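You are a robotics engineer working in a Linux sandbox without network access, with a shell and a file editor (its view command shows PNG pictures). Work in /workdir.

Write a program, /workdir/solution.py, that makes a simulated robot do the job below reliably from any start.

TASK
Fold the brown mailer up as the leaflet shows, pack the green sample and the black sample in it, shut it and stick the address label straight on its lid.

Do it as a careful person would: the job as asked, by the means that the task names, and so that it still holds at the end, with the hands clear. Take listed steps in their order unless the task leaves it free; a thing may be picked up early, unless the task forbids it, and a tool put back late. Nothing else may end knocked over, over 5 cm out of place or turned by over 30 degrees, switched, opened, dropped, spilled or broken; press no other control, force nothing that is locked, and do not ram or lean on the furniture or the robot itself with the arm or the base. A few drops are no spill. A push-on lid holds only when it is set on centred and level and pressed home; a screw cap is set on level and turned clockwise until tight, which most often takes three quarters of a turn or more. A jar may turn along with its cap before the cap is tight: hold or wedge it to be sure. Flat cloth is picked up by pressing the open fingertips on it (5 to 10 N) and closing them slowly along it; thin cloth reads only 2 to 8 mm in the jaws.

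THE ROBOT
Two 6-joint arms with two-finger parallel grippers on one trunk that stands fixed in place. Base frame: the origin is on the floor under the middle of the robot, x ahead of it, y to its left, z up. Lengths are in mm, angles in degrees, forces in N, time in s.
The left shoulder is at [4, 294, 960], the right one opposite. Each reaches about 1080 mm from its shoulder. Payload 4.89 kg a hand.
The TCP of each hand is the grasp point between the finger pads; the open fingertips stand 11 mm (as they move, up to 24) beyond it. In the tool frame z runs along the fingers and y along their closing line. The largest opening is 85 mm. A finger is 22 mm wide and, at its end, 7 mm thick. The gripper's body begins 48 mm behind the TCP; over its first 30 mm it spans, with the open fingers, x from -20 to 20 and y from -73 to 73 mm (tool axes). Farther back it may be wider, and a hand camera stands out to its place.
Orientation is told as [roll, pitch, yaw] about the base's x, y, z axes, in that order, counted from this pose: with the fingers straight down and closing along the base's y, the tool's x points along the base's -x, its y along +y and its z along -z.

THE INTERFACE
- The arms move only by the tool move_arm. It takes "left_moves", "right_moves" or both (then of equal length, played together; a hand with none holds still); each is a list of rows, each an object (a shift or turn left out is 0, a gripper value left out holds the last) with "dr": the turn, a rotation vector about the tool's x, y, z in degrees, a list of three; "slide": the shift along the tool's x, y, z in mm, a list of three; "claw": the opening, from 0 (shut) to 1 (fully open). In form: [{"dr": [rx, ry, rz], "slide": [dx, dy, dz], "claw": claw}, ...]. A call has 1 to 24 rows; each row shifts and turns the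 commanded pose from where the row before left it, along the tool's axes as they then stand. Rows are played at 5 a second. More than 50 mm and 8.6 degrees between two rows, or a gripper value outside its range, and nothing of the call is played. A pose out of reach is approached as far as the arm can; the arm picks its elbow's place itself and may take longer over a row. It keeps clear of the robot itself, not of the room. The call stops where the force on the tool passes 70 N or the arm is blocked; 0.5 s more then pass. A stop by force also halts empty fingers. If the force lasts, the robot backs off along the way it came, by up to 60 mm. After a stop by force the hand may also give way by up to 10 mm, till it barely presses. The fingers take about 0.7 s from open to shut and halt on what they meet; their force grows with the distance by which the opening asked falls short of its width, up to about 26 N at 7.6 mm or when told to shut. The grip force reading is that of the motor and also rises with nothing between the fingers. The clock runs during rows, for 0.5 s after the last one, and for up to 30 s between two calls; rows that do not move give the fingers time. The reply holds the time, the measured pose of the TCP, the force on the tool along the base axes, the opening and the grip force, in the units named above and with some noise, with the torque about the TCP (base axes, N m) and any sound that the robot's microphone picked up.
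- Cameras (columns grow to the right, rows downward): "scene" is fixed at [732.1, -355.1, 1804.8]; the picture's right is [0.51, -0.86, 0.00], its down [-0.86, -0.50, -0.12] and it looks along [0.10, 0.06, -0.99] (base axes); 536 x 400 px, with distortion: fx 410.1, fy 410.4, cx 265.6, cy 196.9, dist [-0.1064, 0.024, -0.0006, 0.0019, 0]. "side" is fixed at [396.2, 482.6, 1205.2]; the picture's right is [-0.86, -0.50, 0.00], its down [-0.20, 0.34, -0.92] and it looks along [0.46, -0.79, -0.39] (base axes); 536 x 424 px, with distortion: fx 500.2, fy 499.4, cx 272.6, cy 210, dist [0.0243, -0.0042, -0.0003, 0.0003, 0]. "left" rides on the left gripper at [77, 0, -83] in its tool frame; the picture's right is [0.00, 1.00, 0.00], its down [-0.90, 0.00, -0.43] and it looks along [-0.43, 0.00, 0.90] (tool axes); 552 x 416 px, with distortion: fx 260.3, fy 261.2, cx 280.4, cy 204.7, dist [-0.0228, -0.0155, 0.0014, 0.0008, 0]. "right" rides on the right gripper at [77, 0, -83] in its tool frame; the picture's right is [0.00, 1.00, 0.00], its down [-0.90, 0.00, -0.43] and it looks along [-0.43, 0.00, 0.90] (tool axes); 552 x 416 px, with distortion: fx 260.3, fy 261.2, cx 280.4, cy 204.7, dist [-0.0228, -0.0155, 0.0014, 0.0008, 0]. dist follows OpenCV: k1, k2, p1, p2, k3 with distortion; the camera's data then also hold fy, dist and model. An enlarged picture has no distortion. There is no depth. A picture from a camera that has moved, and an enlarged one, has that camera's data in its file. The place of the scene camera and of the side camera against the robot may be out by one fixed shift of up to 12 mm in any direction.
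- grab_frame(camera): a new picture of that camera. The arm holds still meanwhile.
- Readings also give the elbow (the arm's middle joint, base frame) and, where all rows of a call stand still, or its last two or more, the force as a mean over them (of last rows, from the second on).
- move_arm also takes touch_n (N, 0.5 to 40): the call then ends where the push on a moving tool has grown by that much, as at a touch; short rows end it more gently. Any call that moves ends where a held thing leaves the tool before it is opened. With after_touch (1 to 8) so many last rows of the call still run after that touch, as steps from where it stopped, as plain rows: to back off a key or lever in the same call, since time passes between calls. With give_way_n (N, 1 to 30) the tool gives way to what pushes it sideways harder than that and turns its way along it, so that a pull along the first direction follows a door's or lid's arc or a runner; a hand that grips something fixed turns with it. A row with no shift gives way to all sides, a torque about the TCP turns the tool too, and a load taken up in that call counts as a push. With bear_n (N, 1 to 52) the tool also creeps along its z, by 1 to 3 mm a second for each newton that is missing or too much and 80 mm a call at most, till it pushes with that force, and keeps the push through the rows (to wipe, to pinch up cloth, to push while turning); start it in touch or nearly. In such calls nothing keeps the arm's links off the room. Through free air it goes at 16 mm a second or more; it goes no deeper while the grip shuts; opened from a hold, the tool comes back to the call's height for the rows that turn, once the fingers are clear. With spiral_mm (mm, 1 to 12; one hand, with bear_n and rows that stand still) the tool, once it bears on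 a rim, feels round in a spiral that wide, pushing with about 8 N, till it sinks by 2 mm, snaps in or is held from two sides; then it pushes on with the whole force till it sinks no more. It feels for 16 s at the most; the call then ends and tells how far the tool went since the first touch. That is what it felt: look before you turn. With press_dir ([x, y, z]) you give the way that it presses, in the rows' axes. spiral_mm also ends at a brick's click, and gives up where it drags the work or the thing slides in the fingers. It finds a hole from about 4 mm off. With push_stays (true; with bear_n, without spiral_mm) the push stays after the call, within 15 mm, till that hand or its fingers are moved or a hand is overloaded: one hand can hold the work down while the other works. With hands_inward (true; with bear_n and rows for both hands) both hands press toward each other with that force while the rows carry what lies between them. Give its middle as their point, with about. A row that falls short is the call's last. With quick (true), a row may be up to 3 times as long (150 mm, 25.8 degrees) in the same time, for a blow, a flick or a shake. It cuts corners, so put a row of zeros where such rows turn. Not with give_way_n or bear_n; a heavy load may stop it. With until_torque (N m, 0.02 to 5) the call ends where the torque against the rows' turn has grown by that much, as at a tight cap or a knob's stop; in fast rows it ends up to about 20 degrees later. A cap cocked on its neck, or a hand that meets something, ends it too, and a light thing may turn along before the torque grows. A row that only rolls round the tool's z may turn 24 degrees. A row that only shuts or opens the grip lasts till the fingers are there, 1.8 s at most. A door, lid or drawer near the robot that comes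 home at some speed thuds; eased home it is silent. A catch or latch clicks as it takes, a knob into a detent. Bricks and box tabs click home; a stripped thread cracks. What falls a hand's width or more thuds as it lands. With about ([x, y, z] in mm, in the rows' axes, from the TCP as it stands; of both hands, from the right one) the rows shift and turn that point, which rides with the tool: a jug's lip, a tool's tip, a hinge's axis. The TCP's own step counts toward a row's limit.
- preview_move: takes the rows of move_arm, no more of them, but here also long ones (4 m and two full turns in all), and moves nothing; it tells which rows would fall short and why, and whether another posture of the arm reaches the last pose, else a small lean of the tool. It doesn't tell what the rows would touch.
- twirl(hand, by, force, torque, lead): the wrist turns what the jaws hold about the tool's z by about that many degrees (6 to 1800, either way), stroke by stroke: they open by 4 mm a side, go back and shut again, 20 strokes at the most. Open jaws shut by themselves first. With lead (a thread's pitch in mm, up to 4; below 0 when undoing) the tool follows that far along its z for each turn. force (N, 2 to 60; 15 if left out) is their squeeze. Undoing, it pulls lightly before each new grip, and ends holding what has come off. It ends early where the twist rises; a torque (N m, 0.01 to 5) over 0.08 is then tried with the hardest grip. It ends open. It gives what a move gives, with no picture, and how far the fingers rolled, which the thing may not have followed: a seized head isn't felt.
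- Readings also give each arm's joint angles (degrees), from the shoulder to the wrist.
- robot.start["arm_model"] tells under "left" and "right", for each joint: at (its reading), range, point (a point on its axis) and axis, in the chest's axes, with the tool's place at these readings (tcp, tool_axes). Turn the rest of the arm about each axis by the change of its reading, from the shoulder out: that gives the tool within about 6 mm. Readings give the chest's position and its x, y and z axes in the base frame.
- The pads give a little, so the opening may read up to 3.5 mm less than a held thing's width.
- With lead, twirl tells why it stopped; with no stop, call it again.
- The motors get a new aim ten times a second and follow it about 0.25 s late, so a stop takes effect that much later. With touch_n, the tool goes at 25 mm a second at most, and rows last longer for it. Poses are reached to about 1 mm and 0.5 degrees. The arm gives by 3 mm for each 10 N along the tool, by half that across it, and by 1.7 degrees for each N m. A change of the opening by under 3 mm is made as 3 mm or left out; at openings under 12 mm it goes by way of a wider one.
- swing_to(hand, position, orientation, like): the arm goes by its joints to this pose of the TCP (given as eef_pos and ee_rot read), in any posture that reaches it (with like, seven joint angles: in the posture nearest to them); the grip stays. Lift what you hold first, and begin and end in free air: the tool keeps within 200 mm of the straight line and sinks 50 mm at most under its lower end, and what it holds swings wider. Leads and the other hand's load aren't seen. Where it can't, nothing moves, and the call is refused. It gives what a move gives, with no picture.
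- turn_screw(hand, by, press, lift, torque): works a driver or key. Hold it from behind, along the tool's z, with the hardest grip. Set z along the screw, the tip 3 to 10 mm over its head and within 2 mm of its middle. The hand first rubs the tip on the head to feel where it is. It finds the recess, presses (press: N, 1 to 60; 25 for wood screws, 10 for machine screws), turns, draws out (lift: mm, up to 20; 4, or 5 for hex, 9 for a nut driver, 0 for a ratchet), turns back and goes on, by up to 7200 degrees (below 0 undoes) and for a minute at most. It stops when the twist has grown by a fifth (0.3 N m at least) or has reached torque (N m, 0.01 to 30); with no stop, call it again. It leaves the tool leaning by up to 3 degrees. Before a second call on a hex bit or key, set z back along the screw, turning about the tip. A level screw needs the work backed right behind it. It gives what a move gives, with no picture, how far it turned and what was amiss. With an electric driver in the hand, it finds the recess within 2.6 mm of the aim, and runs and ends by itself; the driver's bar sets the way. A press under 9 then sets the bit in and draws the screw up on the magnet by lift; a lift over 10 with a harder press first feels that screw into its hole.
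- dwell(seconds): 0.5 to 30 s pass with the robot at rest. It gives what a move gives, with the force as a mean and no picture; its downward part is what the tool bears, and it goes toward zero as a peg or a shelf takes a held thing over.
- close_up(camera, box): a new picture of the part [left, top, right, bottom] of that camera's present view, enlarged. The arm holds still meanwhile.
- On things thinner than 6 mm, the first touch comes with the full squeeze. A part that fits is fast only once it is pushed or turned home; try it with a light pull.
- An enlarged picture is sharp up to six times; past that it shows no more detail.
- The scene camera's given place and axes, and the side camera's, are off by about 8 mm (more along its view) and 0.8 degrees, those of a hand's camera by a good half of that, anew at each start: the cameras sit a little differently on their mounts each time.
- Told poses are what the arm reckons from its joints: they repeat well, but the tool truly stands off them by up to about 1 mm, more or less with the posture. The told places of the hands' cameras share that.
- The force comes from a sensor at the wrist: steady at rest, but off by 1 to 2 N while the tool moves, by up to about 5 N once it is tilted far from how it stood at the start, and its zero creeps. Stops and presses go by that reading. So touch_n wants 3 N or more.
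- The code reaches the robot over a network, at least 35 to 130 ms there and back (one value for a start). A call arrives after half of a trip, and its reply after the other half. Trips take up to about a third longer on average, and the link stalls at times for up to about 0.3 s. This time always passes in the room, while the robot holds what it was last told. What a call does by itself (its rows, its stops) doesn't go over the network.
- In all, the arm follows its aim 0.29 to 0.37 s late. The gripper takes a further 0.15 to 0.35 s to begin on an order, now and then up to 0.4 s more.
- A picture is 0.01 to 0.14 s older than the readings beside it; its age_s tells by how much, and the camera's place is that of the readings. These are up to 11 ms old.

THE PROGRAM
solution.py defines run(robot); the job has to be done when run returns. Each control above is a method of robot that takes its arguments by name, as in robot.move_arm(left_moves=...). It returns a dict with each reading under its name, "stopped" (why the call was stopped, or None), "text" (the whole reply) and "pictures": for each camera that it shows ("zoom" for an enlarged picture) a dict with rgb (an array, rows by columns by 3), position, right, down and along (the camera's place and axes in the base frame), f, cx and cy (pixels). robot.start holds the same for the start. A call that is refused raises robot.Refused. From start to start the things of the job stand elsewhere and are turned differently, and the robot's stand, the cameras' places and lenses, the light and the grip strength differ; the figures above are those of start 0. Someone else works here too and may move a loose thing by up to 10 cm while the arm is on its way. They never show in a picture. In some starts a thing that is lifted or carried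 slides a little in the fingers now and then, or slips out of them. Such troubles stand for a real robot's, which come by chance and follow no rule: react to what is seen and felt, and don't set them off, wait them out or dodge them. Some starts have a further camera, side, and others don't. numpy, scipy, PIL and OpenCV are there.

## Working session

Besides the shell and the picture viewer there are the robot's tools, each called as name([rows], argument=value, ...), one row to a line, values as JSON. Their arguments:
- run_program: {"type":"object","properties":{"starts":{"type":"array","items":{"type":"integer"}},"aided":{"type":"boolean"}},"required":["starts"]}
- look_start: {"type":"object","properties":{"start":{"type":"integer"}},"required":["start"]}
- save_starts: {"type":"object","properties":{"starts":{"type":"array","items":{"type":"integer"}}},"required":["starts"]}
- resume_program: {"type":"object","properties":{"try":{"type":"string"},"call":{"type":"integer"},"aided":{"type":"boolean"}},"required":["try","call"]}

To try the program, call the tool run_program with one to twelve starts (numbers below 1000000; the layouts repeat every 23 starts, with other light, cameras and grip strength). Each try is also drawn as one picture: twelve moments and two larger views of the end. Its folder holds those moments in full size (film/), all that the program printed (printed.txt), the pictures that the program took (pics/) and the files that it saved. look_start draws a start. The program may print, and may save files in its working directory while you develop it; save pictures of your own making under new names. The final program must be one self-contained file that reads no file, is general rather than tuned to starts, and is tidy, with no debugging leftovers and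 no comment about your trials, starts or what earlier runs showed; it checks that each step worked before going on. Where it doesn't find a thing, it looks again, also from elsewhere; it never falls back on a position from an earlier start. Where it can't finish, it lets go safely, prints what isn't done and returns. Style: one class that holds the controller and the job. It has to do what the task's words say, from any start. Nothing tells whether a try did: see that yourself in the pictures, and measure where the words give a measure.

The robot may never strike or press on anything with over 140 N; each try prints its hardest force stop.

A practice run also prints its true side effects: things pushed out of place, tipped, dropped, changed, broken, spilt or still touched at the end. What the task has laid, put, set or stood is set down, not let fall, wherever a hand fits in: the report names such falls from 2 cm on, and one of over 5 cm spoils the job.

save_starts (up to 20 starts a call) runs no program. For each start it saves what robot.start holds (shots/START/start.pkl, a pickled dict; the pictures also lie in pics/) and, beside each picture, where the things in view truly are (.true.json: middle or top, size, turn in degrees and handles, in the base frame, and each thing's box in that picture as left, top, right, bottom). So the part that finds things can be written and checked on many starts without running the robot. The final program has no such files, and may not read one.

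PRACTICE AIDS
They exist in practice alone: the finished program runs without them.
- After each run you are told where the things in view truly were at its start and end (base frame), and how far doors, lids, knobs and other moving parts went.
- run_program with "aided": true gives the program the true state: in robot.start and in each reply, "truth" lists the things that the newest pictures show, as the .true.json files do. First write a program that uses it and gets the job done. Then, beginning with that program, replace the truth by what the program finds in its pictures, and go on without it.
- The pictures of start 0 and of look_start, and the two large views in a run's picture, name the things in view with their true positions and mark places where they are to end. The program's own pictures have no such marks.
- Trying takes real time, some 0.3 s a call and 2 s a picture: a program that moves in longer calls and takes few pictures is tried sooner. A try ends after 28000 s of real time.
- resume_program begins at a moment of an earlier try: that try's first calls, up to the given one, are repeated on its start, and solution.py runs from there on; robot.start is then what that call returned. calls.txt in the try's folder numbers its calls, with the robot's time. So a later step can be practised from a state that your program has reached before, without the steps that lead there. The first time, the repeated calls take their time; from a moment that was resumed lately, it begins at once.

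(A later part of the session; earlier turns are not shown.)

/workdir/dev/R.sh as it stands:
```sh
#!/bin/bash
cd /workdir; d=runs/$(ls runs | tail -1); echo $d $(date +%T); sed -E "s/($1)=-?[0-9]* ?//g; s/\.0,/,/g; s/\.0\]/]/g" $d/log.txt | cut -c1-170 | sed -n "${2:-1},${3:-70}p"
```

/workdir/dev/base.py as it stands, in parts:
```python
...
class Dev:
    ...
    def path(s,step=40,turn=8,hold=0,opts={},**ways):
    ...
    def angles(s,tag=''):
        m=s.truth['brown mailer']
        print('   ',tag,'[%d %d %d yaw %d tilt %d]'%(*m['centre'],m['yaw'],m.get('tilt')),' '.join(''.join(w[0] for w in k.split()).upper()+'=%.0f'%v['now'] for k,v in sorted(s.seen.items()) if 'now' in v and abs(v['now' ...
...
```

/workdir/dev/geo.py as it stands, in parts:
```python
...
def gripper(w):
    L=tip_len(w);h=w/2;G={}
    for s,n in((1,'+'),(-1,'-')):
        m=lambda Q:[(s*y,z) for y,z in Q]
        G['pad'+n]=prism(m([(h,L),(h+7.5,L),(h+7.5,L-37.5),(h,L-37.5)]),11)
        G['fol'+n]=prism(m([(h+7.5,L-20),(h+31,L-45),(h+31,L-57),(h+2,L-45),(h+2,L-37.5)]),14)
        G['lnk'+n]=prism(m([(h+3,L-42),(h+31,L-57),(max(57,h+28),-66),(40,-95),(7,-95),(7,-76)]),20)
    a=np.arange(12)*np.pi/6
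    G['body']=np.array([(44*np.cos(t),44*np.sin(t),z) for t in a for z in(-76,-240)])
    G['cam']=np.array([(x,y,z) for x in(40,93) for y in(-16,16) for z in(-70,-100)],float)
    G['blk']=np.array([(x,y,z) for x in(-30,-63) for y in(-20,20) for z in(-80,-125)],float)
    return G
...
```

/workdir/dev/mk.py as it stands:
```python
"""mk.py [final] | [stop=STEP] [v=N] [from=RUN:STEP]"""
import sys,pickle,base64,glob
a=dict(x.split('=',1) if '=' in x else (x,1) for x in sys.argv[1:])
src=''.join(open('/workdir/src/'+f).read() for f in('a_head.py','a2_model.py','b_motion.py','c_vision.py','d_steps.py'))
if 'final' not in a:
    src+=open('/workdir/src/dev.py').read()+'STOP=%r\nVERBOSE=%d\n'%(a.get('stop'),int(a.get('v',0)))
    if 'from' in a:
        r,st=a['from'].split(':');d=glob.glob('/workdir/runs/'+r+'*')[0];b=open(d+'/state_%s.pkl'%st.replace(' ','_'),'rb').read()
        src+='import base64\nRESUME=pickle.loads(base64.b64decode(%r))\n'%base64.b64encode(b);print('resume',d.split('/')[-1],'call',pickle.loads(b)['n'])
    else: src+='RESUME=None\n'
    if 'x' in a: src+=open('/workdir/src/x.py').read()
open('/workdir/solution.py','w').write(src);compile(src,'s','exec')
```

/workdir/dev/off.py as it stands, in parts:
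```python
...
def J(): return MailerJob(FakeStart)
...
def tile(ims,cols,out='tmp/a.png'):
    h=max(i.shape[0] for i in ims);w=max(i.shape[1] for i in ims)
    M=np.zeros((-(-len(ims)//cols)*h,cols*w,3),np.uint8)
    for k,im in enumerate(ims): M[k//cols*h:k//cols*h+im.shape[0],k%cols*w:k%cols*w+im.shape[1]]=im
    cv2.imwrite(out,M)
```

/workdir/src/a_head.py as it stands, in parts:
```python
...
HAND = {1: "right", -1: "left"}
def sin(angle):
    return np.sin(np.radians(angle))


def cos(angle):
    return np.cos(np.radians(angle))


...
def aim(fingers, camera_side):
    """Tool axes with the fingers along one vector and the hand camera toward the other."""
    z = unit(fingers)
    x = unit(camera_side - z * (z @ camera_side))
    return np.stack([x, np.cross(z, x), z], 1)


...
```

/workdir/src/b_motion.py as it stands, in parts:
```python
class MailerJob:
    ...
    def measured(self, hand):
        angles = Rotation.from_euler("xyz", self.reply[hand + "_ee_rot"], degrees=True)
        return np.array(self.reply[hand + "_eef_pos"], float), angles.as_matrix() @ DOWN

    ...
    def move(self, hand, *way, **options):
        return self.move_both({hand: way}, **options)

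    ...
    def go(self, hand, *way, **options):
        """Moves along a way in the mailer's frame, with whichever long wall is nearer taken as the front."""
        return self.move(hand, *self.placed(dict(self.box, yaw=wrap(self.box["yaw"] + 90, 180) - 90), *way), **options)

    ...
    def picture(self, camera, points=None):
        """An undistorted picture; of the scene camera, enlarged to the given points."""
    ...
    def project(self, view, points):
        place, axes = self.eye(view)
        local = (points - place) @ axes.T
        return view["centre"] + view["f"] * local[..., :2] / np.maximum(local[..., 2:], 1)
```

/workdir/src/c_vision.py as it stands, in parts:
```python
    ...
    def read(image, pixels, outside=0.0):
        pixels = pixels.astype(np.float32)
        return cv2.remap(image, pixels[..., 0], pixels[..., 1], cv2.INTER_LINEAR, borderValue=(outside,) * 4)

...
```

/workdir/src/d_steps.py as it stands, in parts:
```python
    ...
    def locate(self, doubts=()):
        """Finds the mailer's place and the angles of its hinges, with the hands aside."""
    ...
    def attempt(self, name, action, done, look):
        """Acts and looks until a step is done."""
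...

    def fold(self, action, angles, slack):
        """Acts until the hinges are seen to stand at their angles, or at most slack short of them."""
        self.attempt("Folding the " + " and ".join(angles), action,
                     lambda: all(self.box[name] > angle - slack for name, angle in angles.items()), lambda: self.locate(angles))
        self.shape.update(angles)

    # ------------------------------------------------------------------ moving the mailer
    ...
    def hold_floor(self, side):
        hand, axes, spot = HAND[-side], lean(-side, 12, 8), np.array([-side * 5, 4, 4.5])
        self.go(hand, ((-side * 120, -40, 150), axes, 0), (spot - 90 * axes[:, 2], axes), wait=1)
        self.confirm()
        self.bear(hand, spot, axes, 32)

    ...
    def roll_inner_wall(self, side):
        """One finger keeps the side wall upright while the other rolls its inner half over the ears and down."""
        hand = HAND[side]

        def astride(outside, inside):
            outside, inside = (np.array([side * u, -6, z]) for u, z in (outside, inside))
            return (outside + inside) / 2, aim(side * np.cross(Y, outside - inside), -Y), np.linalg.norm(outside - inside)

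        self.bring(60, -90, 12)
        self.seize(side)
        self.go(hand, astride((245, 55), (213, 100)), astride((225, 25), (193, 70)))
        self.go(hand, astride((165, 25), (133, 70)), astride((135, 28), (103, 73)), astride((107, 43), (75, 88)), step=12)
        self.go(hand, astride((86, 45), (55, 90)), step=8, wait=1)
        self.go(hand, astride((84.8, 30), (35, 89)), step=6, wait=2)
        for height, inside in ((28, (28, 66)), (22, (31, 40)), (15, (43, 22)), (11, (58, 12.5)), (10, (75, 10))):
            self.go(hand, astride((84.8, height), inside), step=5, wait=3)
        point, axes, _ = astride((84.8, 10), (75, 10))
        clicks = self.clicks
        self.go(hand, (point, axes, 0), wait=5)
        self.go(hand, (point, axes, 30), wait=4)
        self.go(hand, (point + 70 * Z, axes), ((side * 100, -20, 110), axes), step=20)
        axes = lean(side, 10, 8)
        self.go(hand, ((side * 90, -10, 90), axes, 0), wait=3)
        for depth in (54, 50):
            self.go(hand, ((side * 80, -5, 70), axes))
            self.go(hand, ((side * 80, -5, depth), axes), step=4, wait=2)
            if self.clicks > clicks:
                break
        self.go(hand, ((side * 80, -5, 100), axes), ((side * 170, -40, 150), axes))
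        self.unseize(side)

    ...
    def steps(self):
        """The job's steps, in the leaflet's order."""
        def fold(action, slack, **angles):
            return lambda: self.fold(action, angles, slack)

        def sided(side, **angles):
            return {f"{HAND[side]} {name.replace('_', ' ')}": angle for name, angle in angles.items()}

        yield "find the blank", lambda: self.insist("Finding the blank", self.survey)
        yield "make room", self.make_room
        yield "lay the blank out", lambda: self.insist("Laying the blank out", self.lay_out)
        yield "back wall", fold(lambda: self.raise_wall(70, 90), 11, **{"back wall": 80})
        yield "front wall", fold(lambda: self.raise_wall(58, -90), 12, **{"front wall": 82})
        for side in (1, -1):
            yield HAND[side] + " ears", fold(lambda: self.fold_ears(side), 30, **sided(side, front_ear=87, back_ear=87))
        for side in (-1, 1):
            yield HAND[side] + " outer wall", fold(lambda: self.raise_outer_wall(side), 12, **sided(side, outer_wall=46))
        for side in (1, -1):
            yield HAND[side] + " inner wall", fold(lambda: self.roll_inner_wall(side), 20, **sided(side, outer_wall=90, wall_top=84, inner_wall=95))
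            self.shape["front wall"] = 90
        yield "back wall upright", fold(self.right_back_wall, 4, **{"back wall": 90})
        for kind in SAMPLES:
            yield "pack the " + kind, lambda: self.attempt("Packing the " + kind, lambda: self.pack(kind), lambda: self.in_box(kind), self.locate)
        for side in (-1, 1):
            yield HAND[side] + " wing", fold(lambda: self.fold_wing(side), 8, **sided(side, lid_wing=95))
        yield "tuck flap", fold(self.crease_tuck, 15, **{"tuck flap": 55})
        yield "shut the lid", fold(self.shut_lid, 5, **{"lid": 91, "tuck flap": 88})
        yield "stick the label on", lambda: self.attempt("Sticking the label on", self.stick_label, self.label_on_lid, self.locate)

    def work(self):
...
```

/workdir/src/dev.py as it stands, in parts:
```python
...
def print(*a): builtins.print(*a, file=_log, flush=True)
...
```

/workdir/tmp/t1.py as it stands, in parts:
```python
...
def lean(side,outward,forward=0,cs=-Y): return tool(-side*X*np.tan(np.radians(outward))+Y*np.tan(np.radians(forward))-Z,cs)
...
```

```bash
cd /workdir && dev/R.sh "RFE|RBE|LFE|LBE|ROW|RWTt|RIW" 1 60
```

```text
runs/049_start38 21:13:31
== #361 t559 left inner wall
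    #362 {'r': [-0, 0, 0]} [50, 0] [658 -151 731 y-90 t0] BW=88 FW=90 
    #366 {'r': [-0, 0, 1]} [50, 0] [658 -151 731 y-90 t0] BW=88 FW=90 LOW=44 
    #367 {'r': [-0, 1, 1]} [2.8, 0] [658 -151 732 y-90 t0] BW=88 FW=90 LOW=44 
    #368 {'l': [-3, -1, 1]} [2.8, 56.4] [658 -151 732 y-90 t0] BW=88 FW=90 
    #369 {'l': [-2, 2, 0]} [2.8, 56.4] [658 -151 732 y-90 t0] BW=88 FW=90 LIW=10 LOW=90 LWTt=13 
    #370 {'l': [-2, 1, 2]} [2.8, 56.8] [658 -151 732 y-90 t0] BW=88 FW=90 LIW=11 LOW=90 LWTt=34 
    #371 {'l': [-2, 0, 1]} [2.8, 78.8] [658 -151 732 y-90 t0] BW=88 FW=90 LIW=12 LOW=90 LWTt=50 
    #372 {'l': [-2, 0, 1]} [2.8, 68.8] [658 -151 732 y-90 t0] BW=88 FW=90 LIW=11 LOW=90 LWTt=75 
[642.7 -85.3 792.2] [643.4 -85.1 790.7] [-2.2  0.3  1.2] [ -10. -160.  120.]
    #373 {'l': [-2, -0, 1]} [2.8, 57.2] [658 -151 732 y-90 t0] BW=88 FW=90 LIW=14 LOW=90 LWTt=99 
[645.5 -86.3 780.6] [645.8 -86.6 779.4] [-2.4 -0.3  1.1] [ -20. -240.  100.]
    #374 {'l': [-1, 0, 1]} [2.8, 42.8] [658 -151 732 y-90 t0] BW=89 FW=90 LIW=38 LOW=90 LWTt=99 
[647.5 -83.8 772. ] [647.7 -83.1 770.1] [-1.2  0.4  1.2] [ -80. -170.   40.]
    #375 {'l': [-2, -1, 0]} [3.2, 27.6] [658 -151 731 y-90 t0] BW=89 FW=90 LIW=59 LOW=90 LWTt=99 
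[648.6 -78.1 766.7] [648.7 -78.  765.2] [-2.4 -1.2  0. ] [ -70. -120.   10.]
    #376 {'l': [-3, -1, 4]} [3.2, 10.4] [658 -151 732 y-90 t0] BW=89 FW=90 LIW=109 LOW=90 LWTt=70 
[648.9 -70.7 767.7] [648.9 -70.8 764. ] [-2.6 -0.6  4.3] [  60. -210.  -30.]
    #377 text: heard: click
    #377 {'l': [-2, -1, 3]} [3.2, 9.6] [658 -151 732 y-90 t0] BW=89 FW=90 LIW=100 LOW=90 LWTt=80 
    #378 {'l': [-4, 0, 8]} [3.2, 9.6] [658 -151 732 y-90 t0] BW=89 FW=90 LIW=100 LOW=90 LWTt=80 
2 [649.1 -70.6 766.6]
    #379 {'l': [-5, 1, 11]} [3.2, 9.6] [658 -151 732 y-90 t0] BW=89 FW=90 LIW=100 LOW=90 LWTt=80 
4 [649.1 -70.6 766.6]
    #380 {'l': [-3, -0, 4]} [3.2, 9.6] [658 -151 732 y-90 t0] BW=89 FW=90 LIW=100 LOW=90 LWTt=80 
    #381 {'l': [-1, 1, 0]} [2.8, 30.4] [658 -151 732 y-90 t0] BW=89 FW=90 LIW=99 LOW=90 LWTt=80 
    #382 {'l': [-2, 0, -0]} [2.8, 30.4] [658 -151 732 y-90 t0] BW=89 FW=90 LIW=99 LWTt=80 
    #383 {'r': [0, 0, 1]} [30, 30.4] [658 -151 731 y-90 t0] BW=89 FW=90 LIW=99 LWTt=80 
    #384 {'r': [-0, 1, 0]} [30, 30.4] [658 -151 731 y-90 t0] LIW=99 LOW=90 LWTt=80 
    #385 {'r': [-0, 2, 0], 'l': [-3, -0, -0]} [0, 0] [658 -151 731 y-90 t0] LIW=99 LOW=90 LWTt=80 
    #386 text: left hand out of reach, approached as far as the arm can: row 18 (row 18: joint 6 at its end (1 is at the shoulder); short by 7.0 mm and 7.0 degrees)
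    #386 {'l': [-2, 1, -1]} [0, 0] [658 -151 731 y-90 t0] BW=89 FW=90 LIW=99 LOW=90 LWTt=80 
Folding the left outer wall and left wall top and left inner wall: a pose was out of reach
    #387 text: left hand out of reach, approached as far as the arm can: row 3 (row 3: joint 6 at its end (1 is at the shoulder); short by 12.0 mm and 1.0 degrees)
    #387 {'l': [-1, 0, -0]} [0, 0] [658 -151 731 y-90 t0] FW=90 LIW=99 LOW=90 LWTt=80 
Drawing back: a pose was out of reach
    #388 {'l': [-1, 0, -0]} [0, 0] [658 -151 731 y-90 t0] FW=90 LIW=99 LOW=90 LWTt=80 
    #389 {'l': [-2, -1, -0]} [0, 0] [658 -151 731 y-90 t0] LIW=99 LOW=90 LWTt=80 
  #392 t613 locate d60 y-150 yaw-89.9 err(-0.3 0.5 0.1) m0.97 FW=88 BW=88 /93 /87 LOW=89/90 LWTt=84/80 LIW=95/99
The mailer is folded, packed, shut and labelled.
```

```bash
cd /workdir && cat > src/x.py <<'E'
class Xp(Dev):
    def roll_inner_wall(self, side):
        self.move('left', ((520, 100, 1000), aim(-Z, -X), 0), wait=2)
        self.move('right', ((480, -90, 1040), aim((0, 1, 0), Z), 85), wait=2)
        vs = [self.picture('right')]; ps = [self.measured('left')]
        self.move('left', ((520, 100, 1000), aim(-Z, Y), 0), wait=2)
        vs.append(self.picture('right')); ps.append(self.measured('left'))
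        pickle.dump((vs, ps, self.mount), open('blk.pkl', 'wb'))
        self.over = True
        raise KeyError('x')
def run(robot):
    try: Xp(robot).work()
    except Exception: print(traceback.format_exc())
E
python3 dev/mk.py from="044_start38:left inner wall" stop="back wall upright" v=2 x; cat dev/off.py
```

```text
resume 044_start38 call 357
"""offline harness: J() gives a job object with no robot"""
import pickle,glob,sys,cv2,time,os,json
os.chdir('/workdir');sys.path.insert(0,'/workdir/tmp');from mont import mont
src=''.join(open('/workdir/src/'+f).read() for f in('a_head.py','a2_model.py','b_motion.py','c_vision.py','d_steps.py') if os.path.exists('/workdir/src/'+f))
exec(src)
np.set_printoptions(precision=1,suppress=True,linewidth=200)
class FakeStart:
    start=pickle.load(open('/workdir/shots/19/start.pkl','rb'))
def J(): return MailerJob(FakeStart)
FLAT={**{n:0. for n in HINGES},'kind':'mailer','x':780.,'y':-300.,'z':0.,'yaw':-90.}
def overlay(j,v,state,k=2,reach=3,im=None):
    if im is None: im=cv2.resize(np.ascontiguousarray(v['rgb'][:,:,::-1]),None,fx=k,fy=k,interpolation=cv2.INTER_CUBIC)
    idx,face,px,n,off,found=j.outline(v,state,reach)
    for p,o,f in zip(px,off,found): cv2.circle(im,tuple(((p+.5)*k*4-2).astype(int)),2*k+1,(0,255,0) if f and abs(o)<1 else (0,255,255) if f else (0,0,255),-1,cv2.LINE_AA,2)
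    return im
def tile(ims,cols,out='tmp/a.png'):
    h=max(i.shape[0] for i in ims);w=max(i.shape[1] for i in ims)
    M=np.zeros((-(-len(ims)//cols)*h,cols*w,3),np.uint8)
    for k,im in enumerate(ims): M[k//cols*h:k//cols*h+im.shape[0],k%cols*w:k%cols*w+im.shape[1]]=im
    cv2.imwrite(out,M)
```

resume_program(try="044_start38", call=357, aided=false)

```text
start 38: the program ran to its end; ended at 569 s after 9 calls; force stops 0; side effects: none; picture: runs/050_start38/film.png
truly, at the start (base frame, mm): brown mailer middle [723.0, -459.0, 731.0], turned -101.0 degrees; green sample middle [676.0, -246.0, 738.0], turned 6.0 degrees; brown mailer inside top [727.0, -459.0, 733.0], turned -101.0 degrees; black sample middle [705.0, -75.0, 738.0], turned -22.0 degrees; address label middle [760.0, -758.0, 806.0], turned -73.0 degrees; brown mailer right front ear middle [636.0, -541.0, 731.0], turned to -0.0 degrees (shut 90.0, open 0.0); brown mailer front wall middle [654.0, -445.0, 731.0], turned to 0.0 degrees (shut 90.0, open 0.0); brown mailer left inner wall middle [758.0, -284.0, 731.0], turned to -0.0 degrees (shut 90.0, open 0.0); brown mailer right outer wall middle [701.0, -569.0, 731.0], turned to -0.0 degrees (shut 90.0, open 0.0); brown mailer right wall top middle [695.0, -602.0, 731.0], turned to -0.0 degrees (shut 90.0, open 0.0); brown mailer left front ear middle [674.0, -349.0, 731.0], turned to -0.0 degrees (shut 90.0, open 0.0); brown mailer right inner wall middle [689.0, -633.0, 731.0], turned to -0.0 degrees (shut 90.0, open 0.0); brown mailer left wall top middle [752.0, -315.0, 731.0], turned to -0.0 degrees (shut 90.0, open 0.0); brown mailer left outer wall middle [745.0, -348.0, 731.0], turned to -0.0 degrees (shut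 90.0, open 0.0)
truly, at the end (base frame, mm): brown mailer middle [658.0, -151.0, 731.0], turned -90.0 degrees; green sample middle [858.0, 108.0, 738.0], turned 0.0 degrees; brown mailer inside top [662.0, -151.0, 733.0], turned -90.0 degrees; black sample middle [758.0, 107.0, 738.0], turned 0.0 degrees; address label middle [760.0, -758.0, 806.0], turned -73.0 degrees; brown mailer tuck flap middle [704.0, -151.0, 896.0], turned to 1.0 degrees (shut 90.0, open 0.0); brown mailer left inner wall middle [658.0, 1.0, 797.0], turned to -0.0 degrees (shut 90.0, open 0.0); brown mailer left lid wing middle [702.0, -58.0, 829.0], turned to -0.8 degrees (shut 90.0, open 0.0); brown mailer lid middle [703.0, -151.0, 830.0], turned to 0.2 degrees (shut 90.0, open 0.0); brown mailer left wall top middle [658.0, -22.0, 775.0], turned to -0.1 degrees (shut 90.0, open 0.0); brown mailer front wall middle [617.0, -151.0, 761.0], turned to 89.9 degrees (shut 90.0, open 0.0); brown mailer left front ear middle [634.0, -70.0, 759.0], turned to 87.4 degrees (shut 90.0, open 0.0); brown mailer right wall top middle [659.0, -231.0, 790.0], turned to 92.7 degrees (shut 90.0, open 0.0); brown mailer right lid wing middle [703.0, -243.0, 829.0], turned to 0.0 degrees (shut 90.0, open 0.0); brown mailer left outer wall middle [658.0, -46.0, 752.0], turned to 43.9 degrees (shut 90.0, open 0.0); brown mailer left back ear middle [683.0, -69.0, 760.0], turned to 84.9 degrees (shut 90.0, open 0.0)
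truly, parts that move: brown mailer right front ear turns from 90 (shut) to 0 (open) degrees: -0 at the start, -0 to -0 on the way, -0 at the end; brown mailer front wall turns from 90 (shut) to 0 (open) degrees: 0 at the start, 0 to 89.9 on the way, 89.9 at the end; brown mailer left inner wall turns from 90 (shut) to 0 (open) degrees: -0 at the start, -0 to -0 on the way, -0 at the end; brown mailer right outer wall turns from 90 (shut) to 0 (open) degrees: -0 at the start, -0 to 89.5 on the way, 89.5 at the end; brown mailer right wall top turns from 90 (shut) to 0 (open) degrees: -0 at the start, -0 to 92.7 on the way, 92.7 at the end; brown mailer left front ear turns from 90 (shut) to 0 (open) degrees: -0 at the start, -0 to 87.4 on the way, 87.4 at the end; brown mailer right inner wall turns from 90 (shut) to 0 (open) degrees: -0 at the start, -0 to 86.6 on the way, 86.6 at the end; brown mailer left wall top turns from 90 (shut) to 0 (open) degrees: -0 at the start, -0.1 to -0 on the way, -0.1 at the end
```

```bash
cd /workdir && cat > tmp/t2.py <<'E'
import sys; sys.path.insert(0,'dev')
from off import *
vs,ps,mount=pickle.load(open('runs/050_start38/blk.pkl','rb'))
j=J();j.mount=mount;ims=[]
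for v,(p,R) in zip(vs,ps):
    im=cv2.resize(np.clip(v['rgb'][:,:,::-1]*1.8,0,255).astype(np.uint8),None,fx=2,fy=2,interpolation=cv2.INTER_CUBIC)
    for x in range(-80,81,20):
        for z in range(-160,41,20):
            q=j.project(v,p+R@np.array([x,0,z] if len(ims)==0 else [-60,x,z]))*2+.5
            cv2.circle(im,tuple(q.astype(int)),2,(0,255,255) if x==0 or z==0 else (0,0,255),-1)
    ims.append(im[0:700,250:900])
tile(ims,2)
E
rm -f tmp/a.png; python3 tmp/t2.py
```

```text
(no output)
```

View /workdir/tmp/a.png

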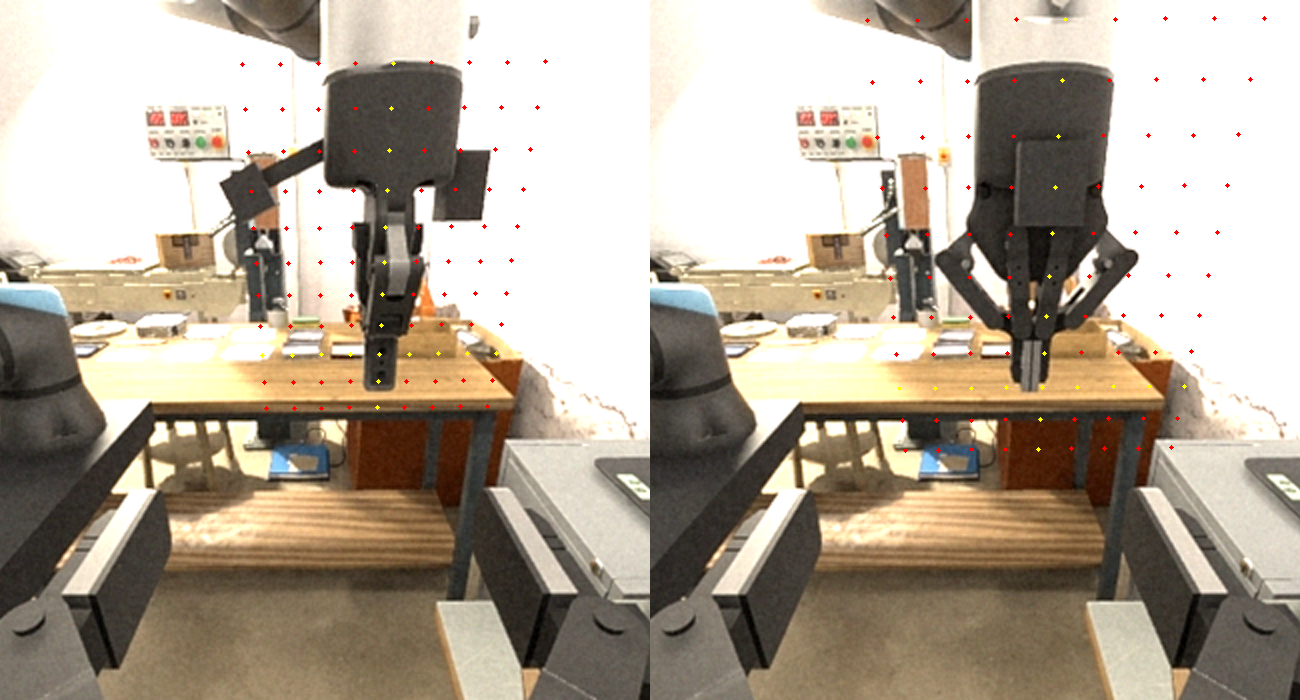

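```bash
cd /workdir && python3 - <<'E'
s=open('dev/geo.py').read()
s=s.replace("for x in(-30,-63) for y in(-20,20) for z in(-80,-125)","for x in(-28,-54) for y in(-15,15) for z in(-83,-118)").replace("(44*np.cos(t),44*np.sin(t),z)","(39*np.cos(t),39*np.sin(t),z)")
open('dev/geo.py','w').write(s)
s=open('src/d_steps.py').read()
s=s.replace('''        """One finger keeps the side wall upright while the other rolls its inner half over the ears and down."""
        hand = HAND[side]

        def astride(outside, inside):
            outside, inside = (np.array([side * u, -6, z]) for u, z in (outside, inside))
            return (outside + inside) / 2, aim(side * np.cross(Y, outside - inside), -Y), np.linalg.norm(outside - inside)
''','''        """One finger keeps the side wall upright while the other rolls its inner half over the ears and down,
        till the tab clicks. The hand leans toward the front, which keeps its body off the standing lid."""
        hand, across = HAND[side], Y + 0.19 * Z

        def astride(outside, inside):
            outside, inside = (np.array([side * u, -2 - across[2] * z, z]) for u, z in (outside, inside))
            return (outside + inside) / 2, aim(side * np.cross(across, outside - inside), -across), np.linalg.norm(outside - inside)
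''')
s=s.replace('''        self.go(hand, (point + 70 * Z, axes), ((side * 100, -20, 110), axes), step=20)
        axes = lean(side, 10, 8)
''','''        self.go(hand, (point - 70 * axes[:, 2], axes), ((side * 100, -20, 100), axes), step=20)
        axes = lean(side, 10, 10)
''')
s=s.replace("lean(-side, 12, 8)","lean(-side, 12, 10)")
s=s.replace('''    def fold(self, action, angles, slack):
        """Acts until the hinges are seen to stand at their angles, or at most slack short of them."""
        self.attempt("Folding the " + " and ".join(angles), action,
                     lambda: all(self.box[name] > angle - slack for name, angle in angles.items()), lambda: self.locate(angles))
        self.shape.update(angles)
''','''    def fold(self, action, angles, slack, tabs=0):
        """Acts until the hinges are seen to stand at their angles, or at most slack short of them, and the tabs have clicked."""
        def done():
            return self.clicks >= clicks and all(self.box[name] > angle - slack for name, angle in angles.items())

        clicks = self.clicks + tabs
        self.attempt("Folding the " + " and ".join(angles), action, done, lambda: self.locate(angles))
        self.shape.update(angles)
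''')
s=s.replace('''        def fold(action, slack, **angles):
            return lambda: self.fold(action, angles, slack)
''','''        def fold(action, slack, tabs=0, **angles):
            return lambda: self.fold(action, angles, slack, tabs)
''')
s=s.replace("fold(lambda: self.roll_inner_wall(side), 20, **","fold(lambda: self.roll_inner_wall(side), 20, 1, **")
open('src/d_steps.py','w').write(s)
E
python3 dev/mk.py
```

```text
(no output)
```

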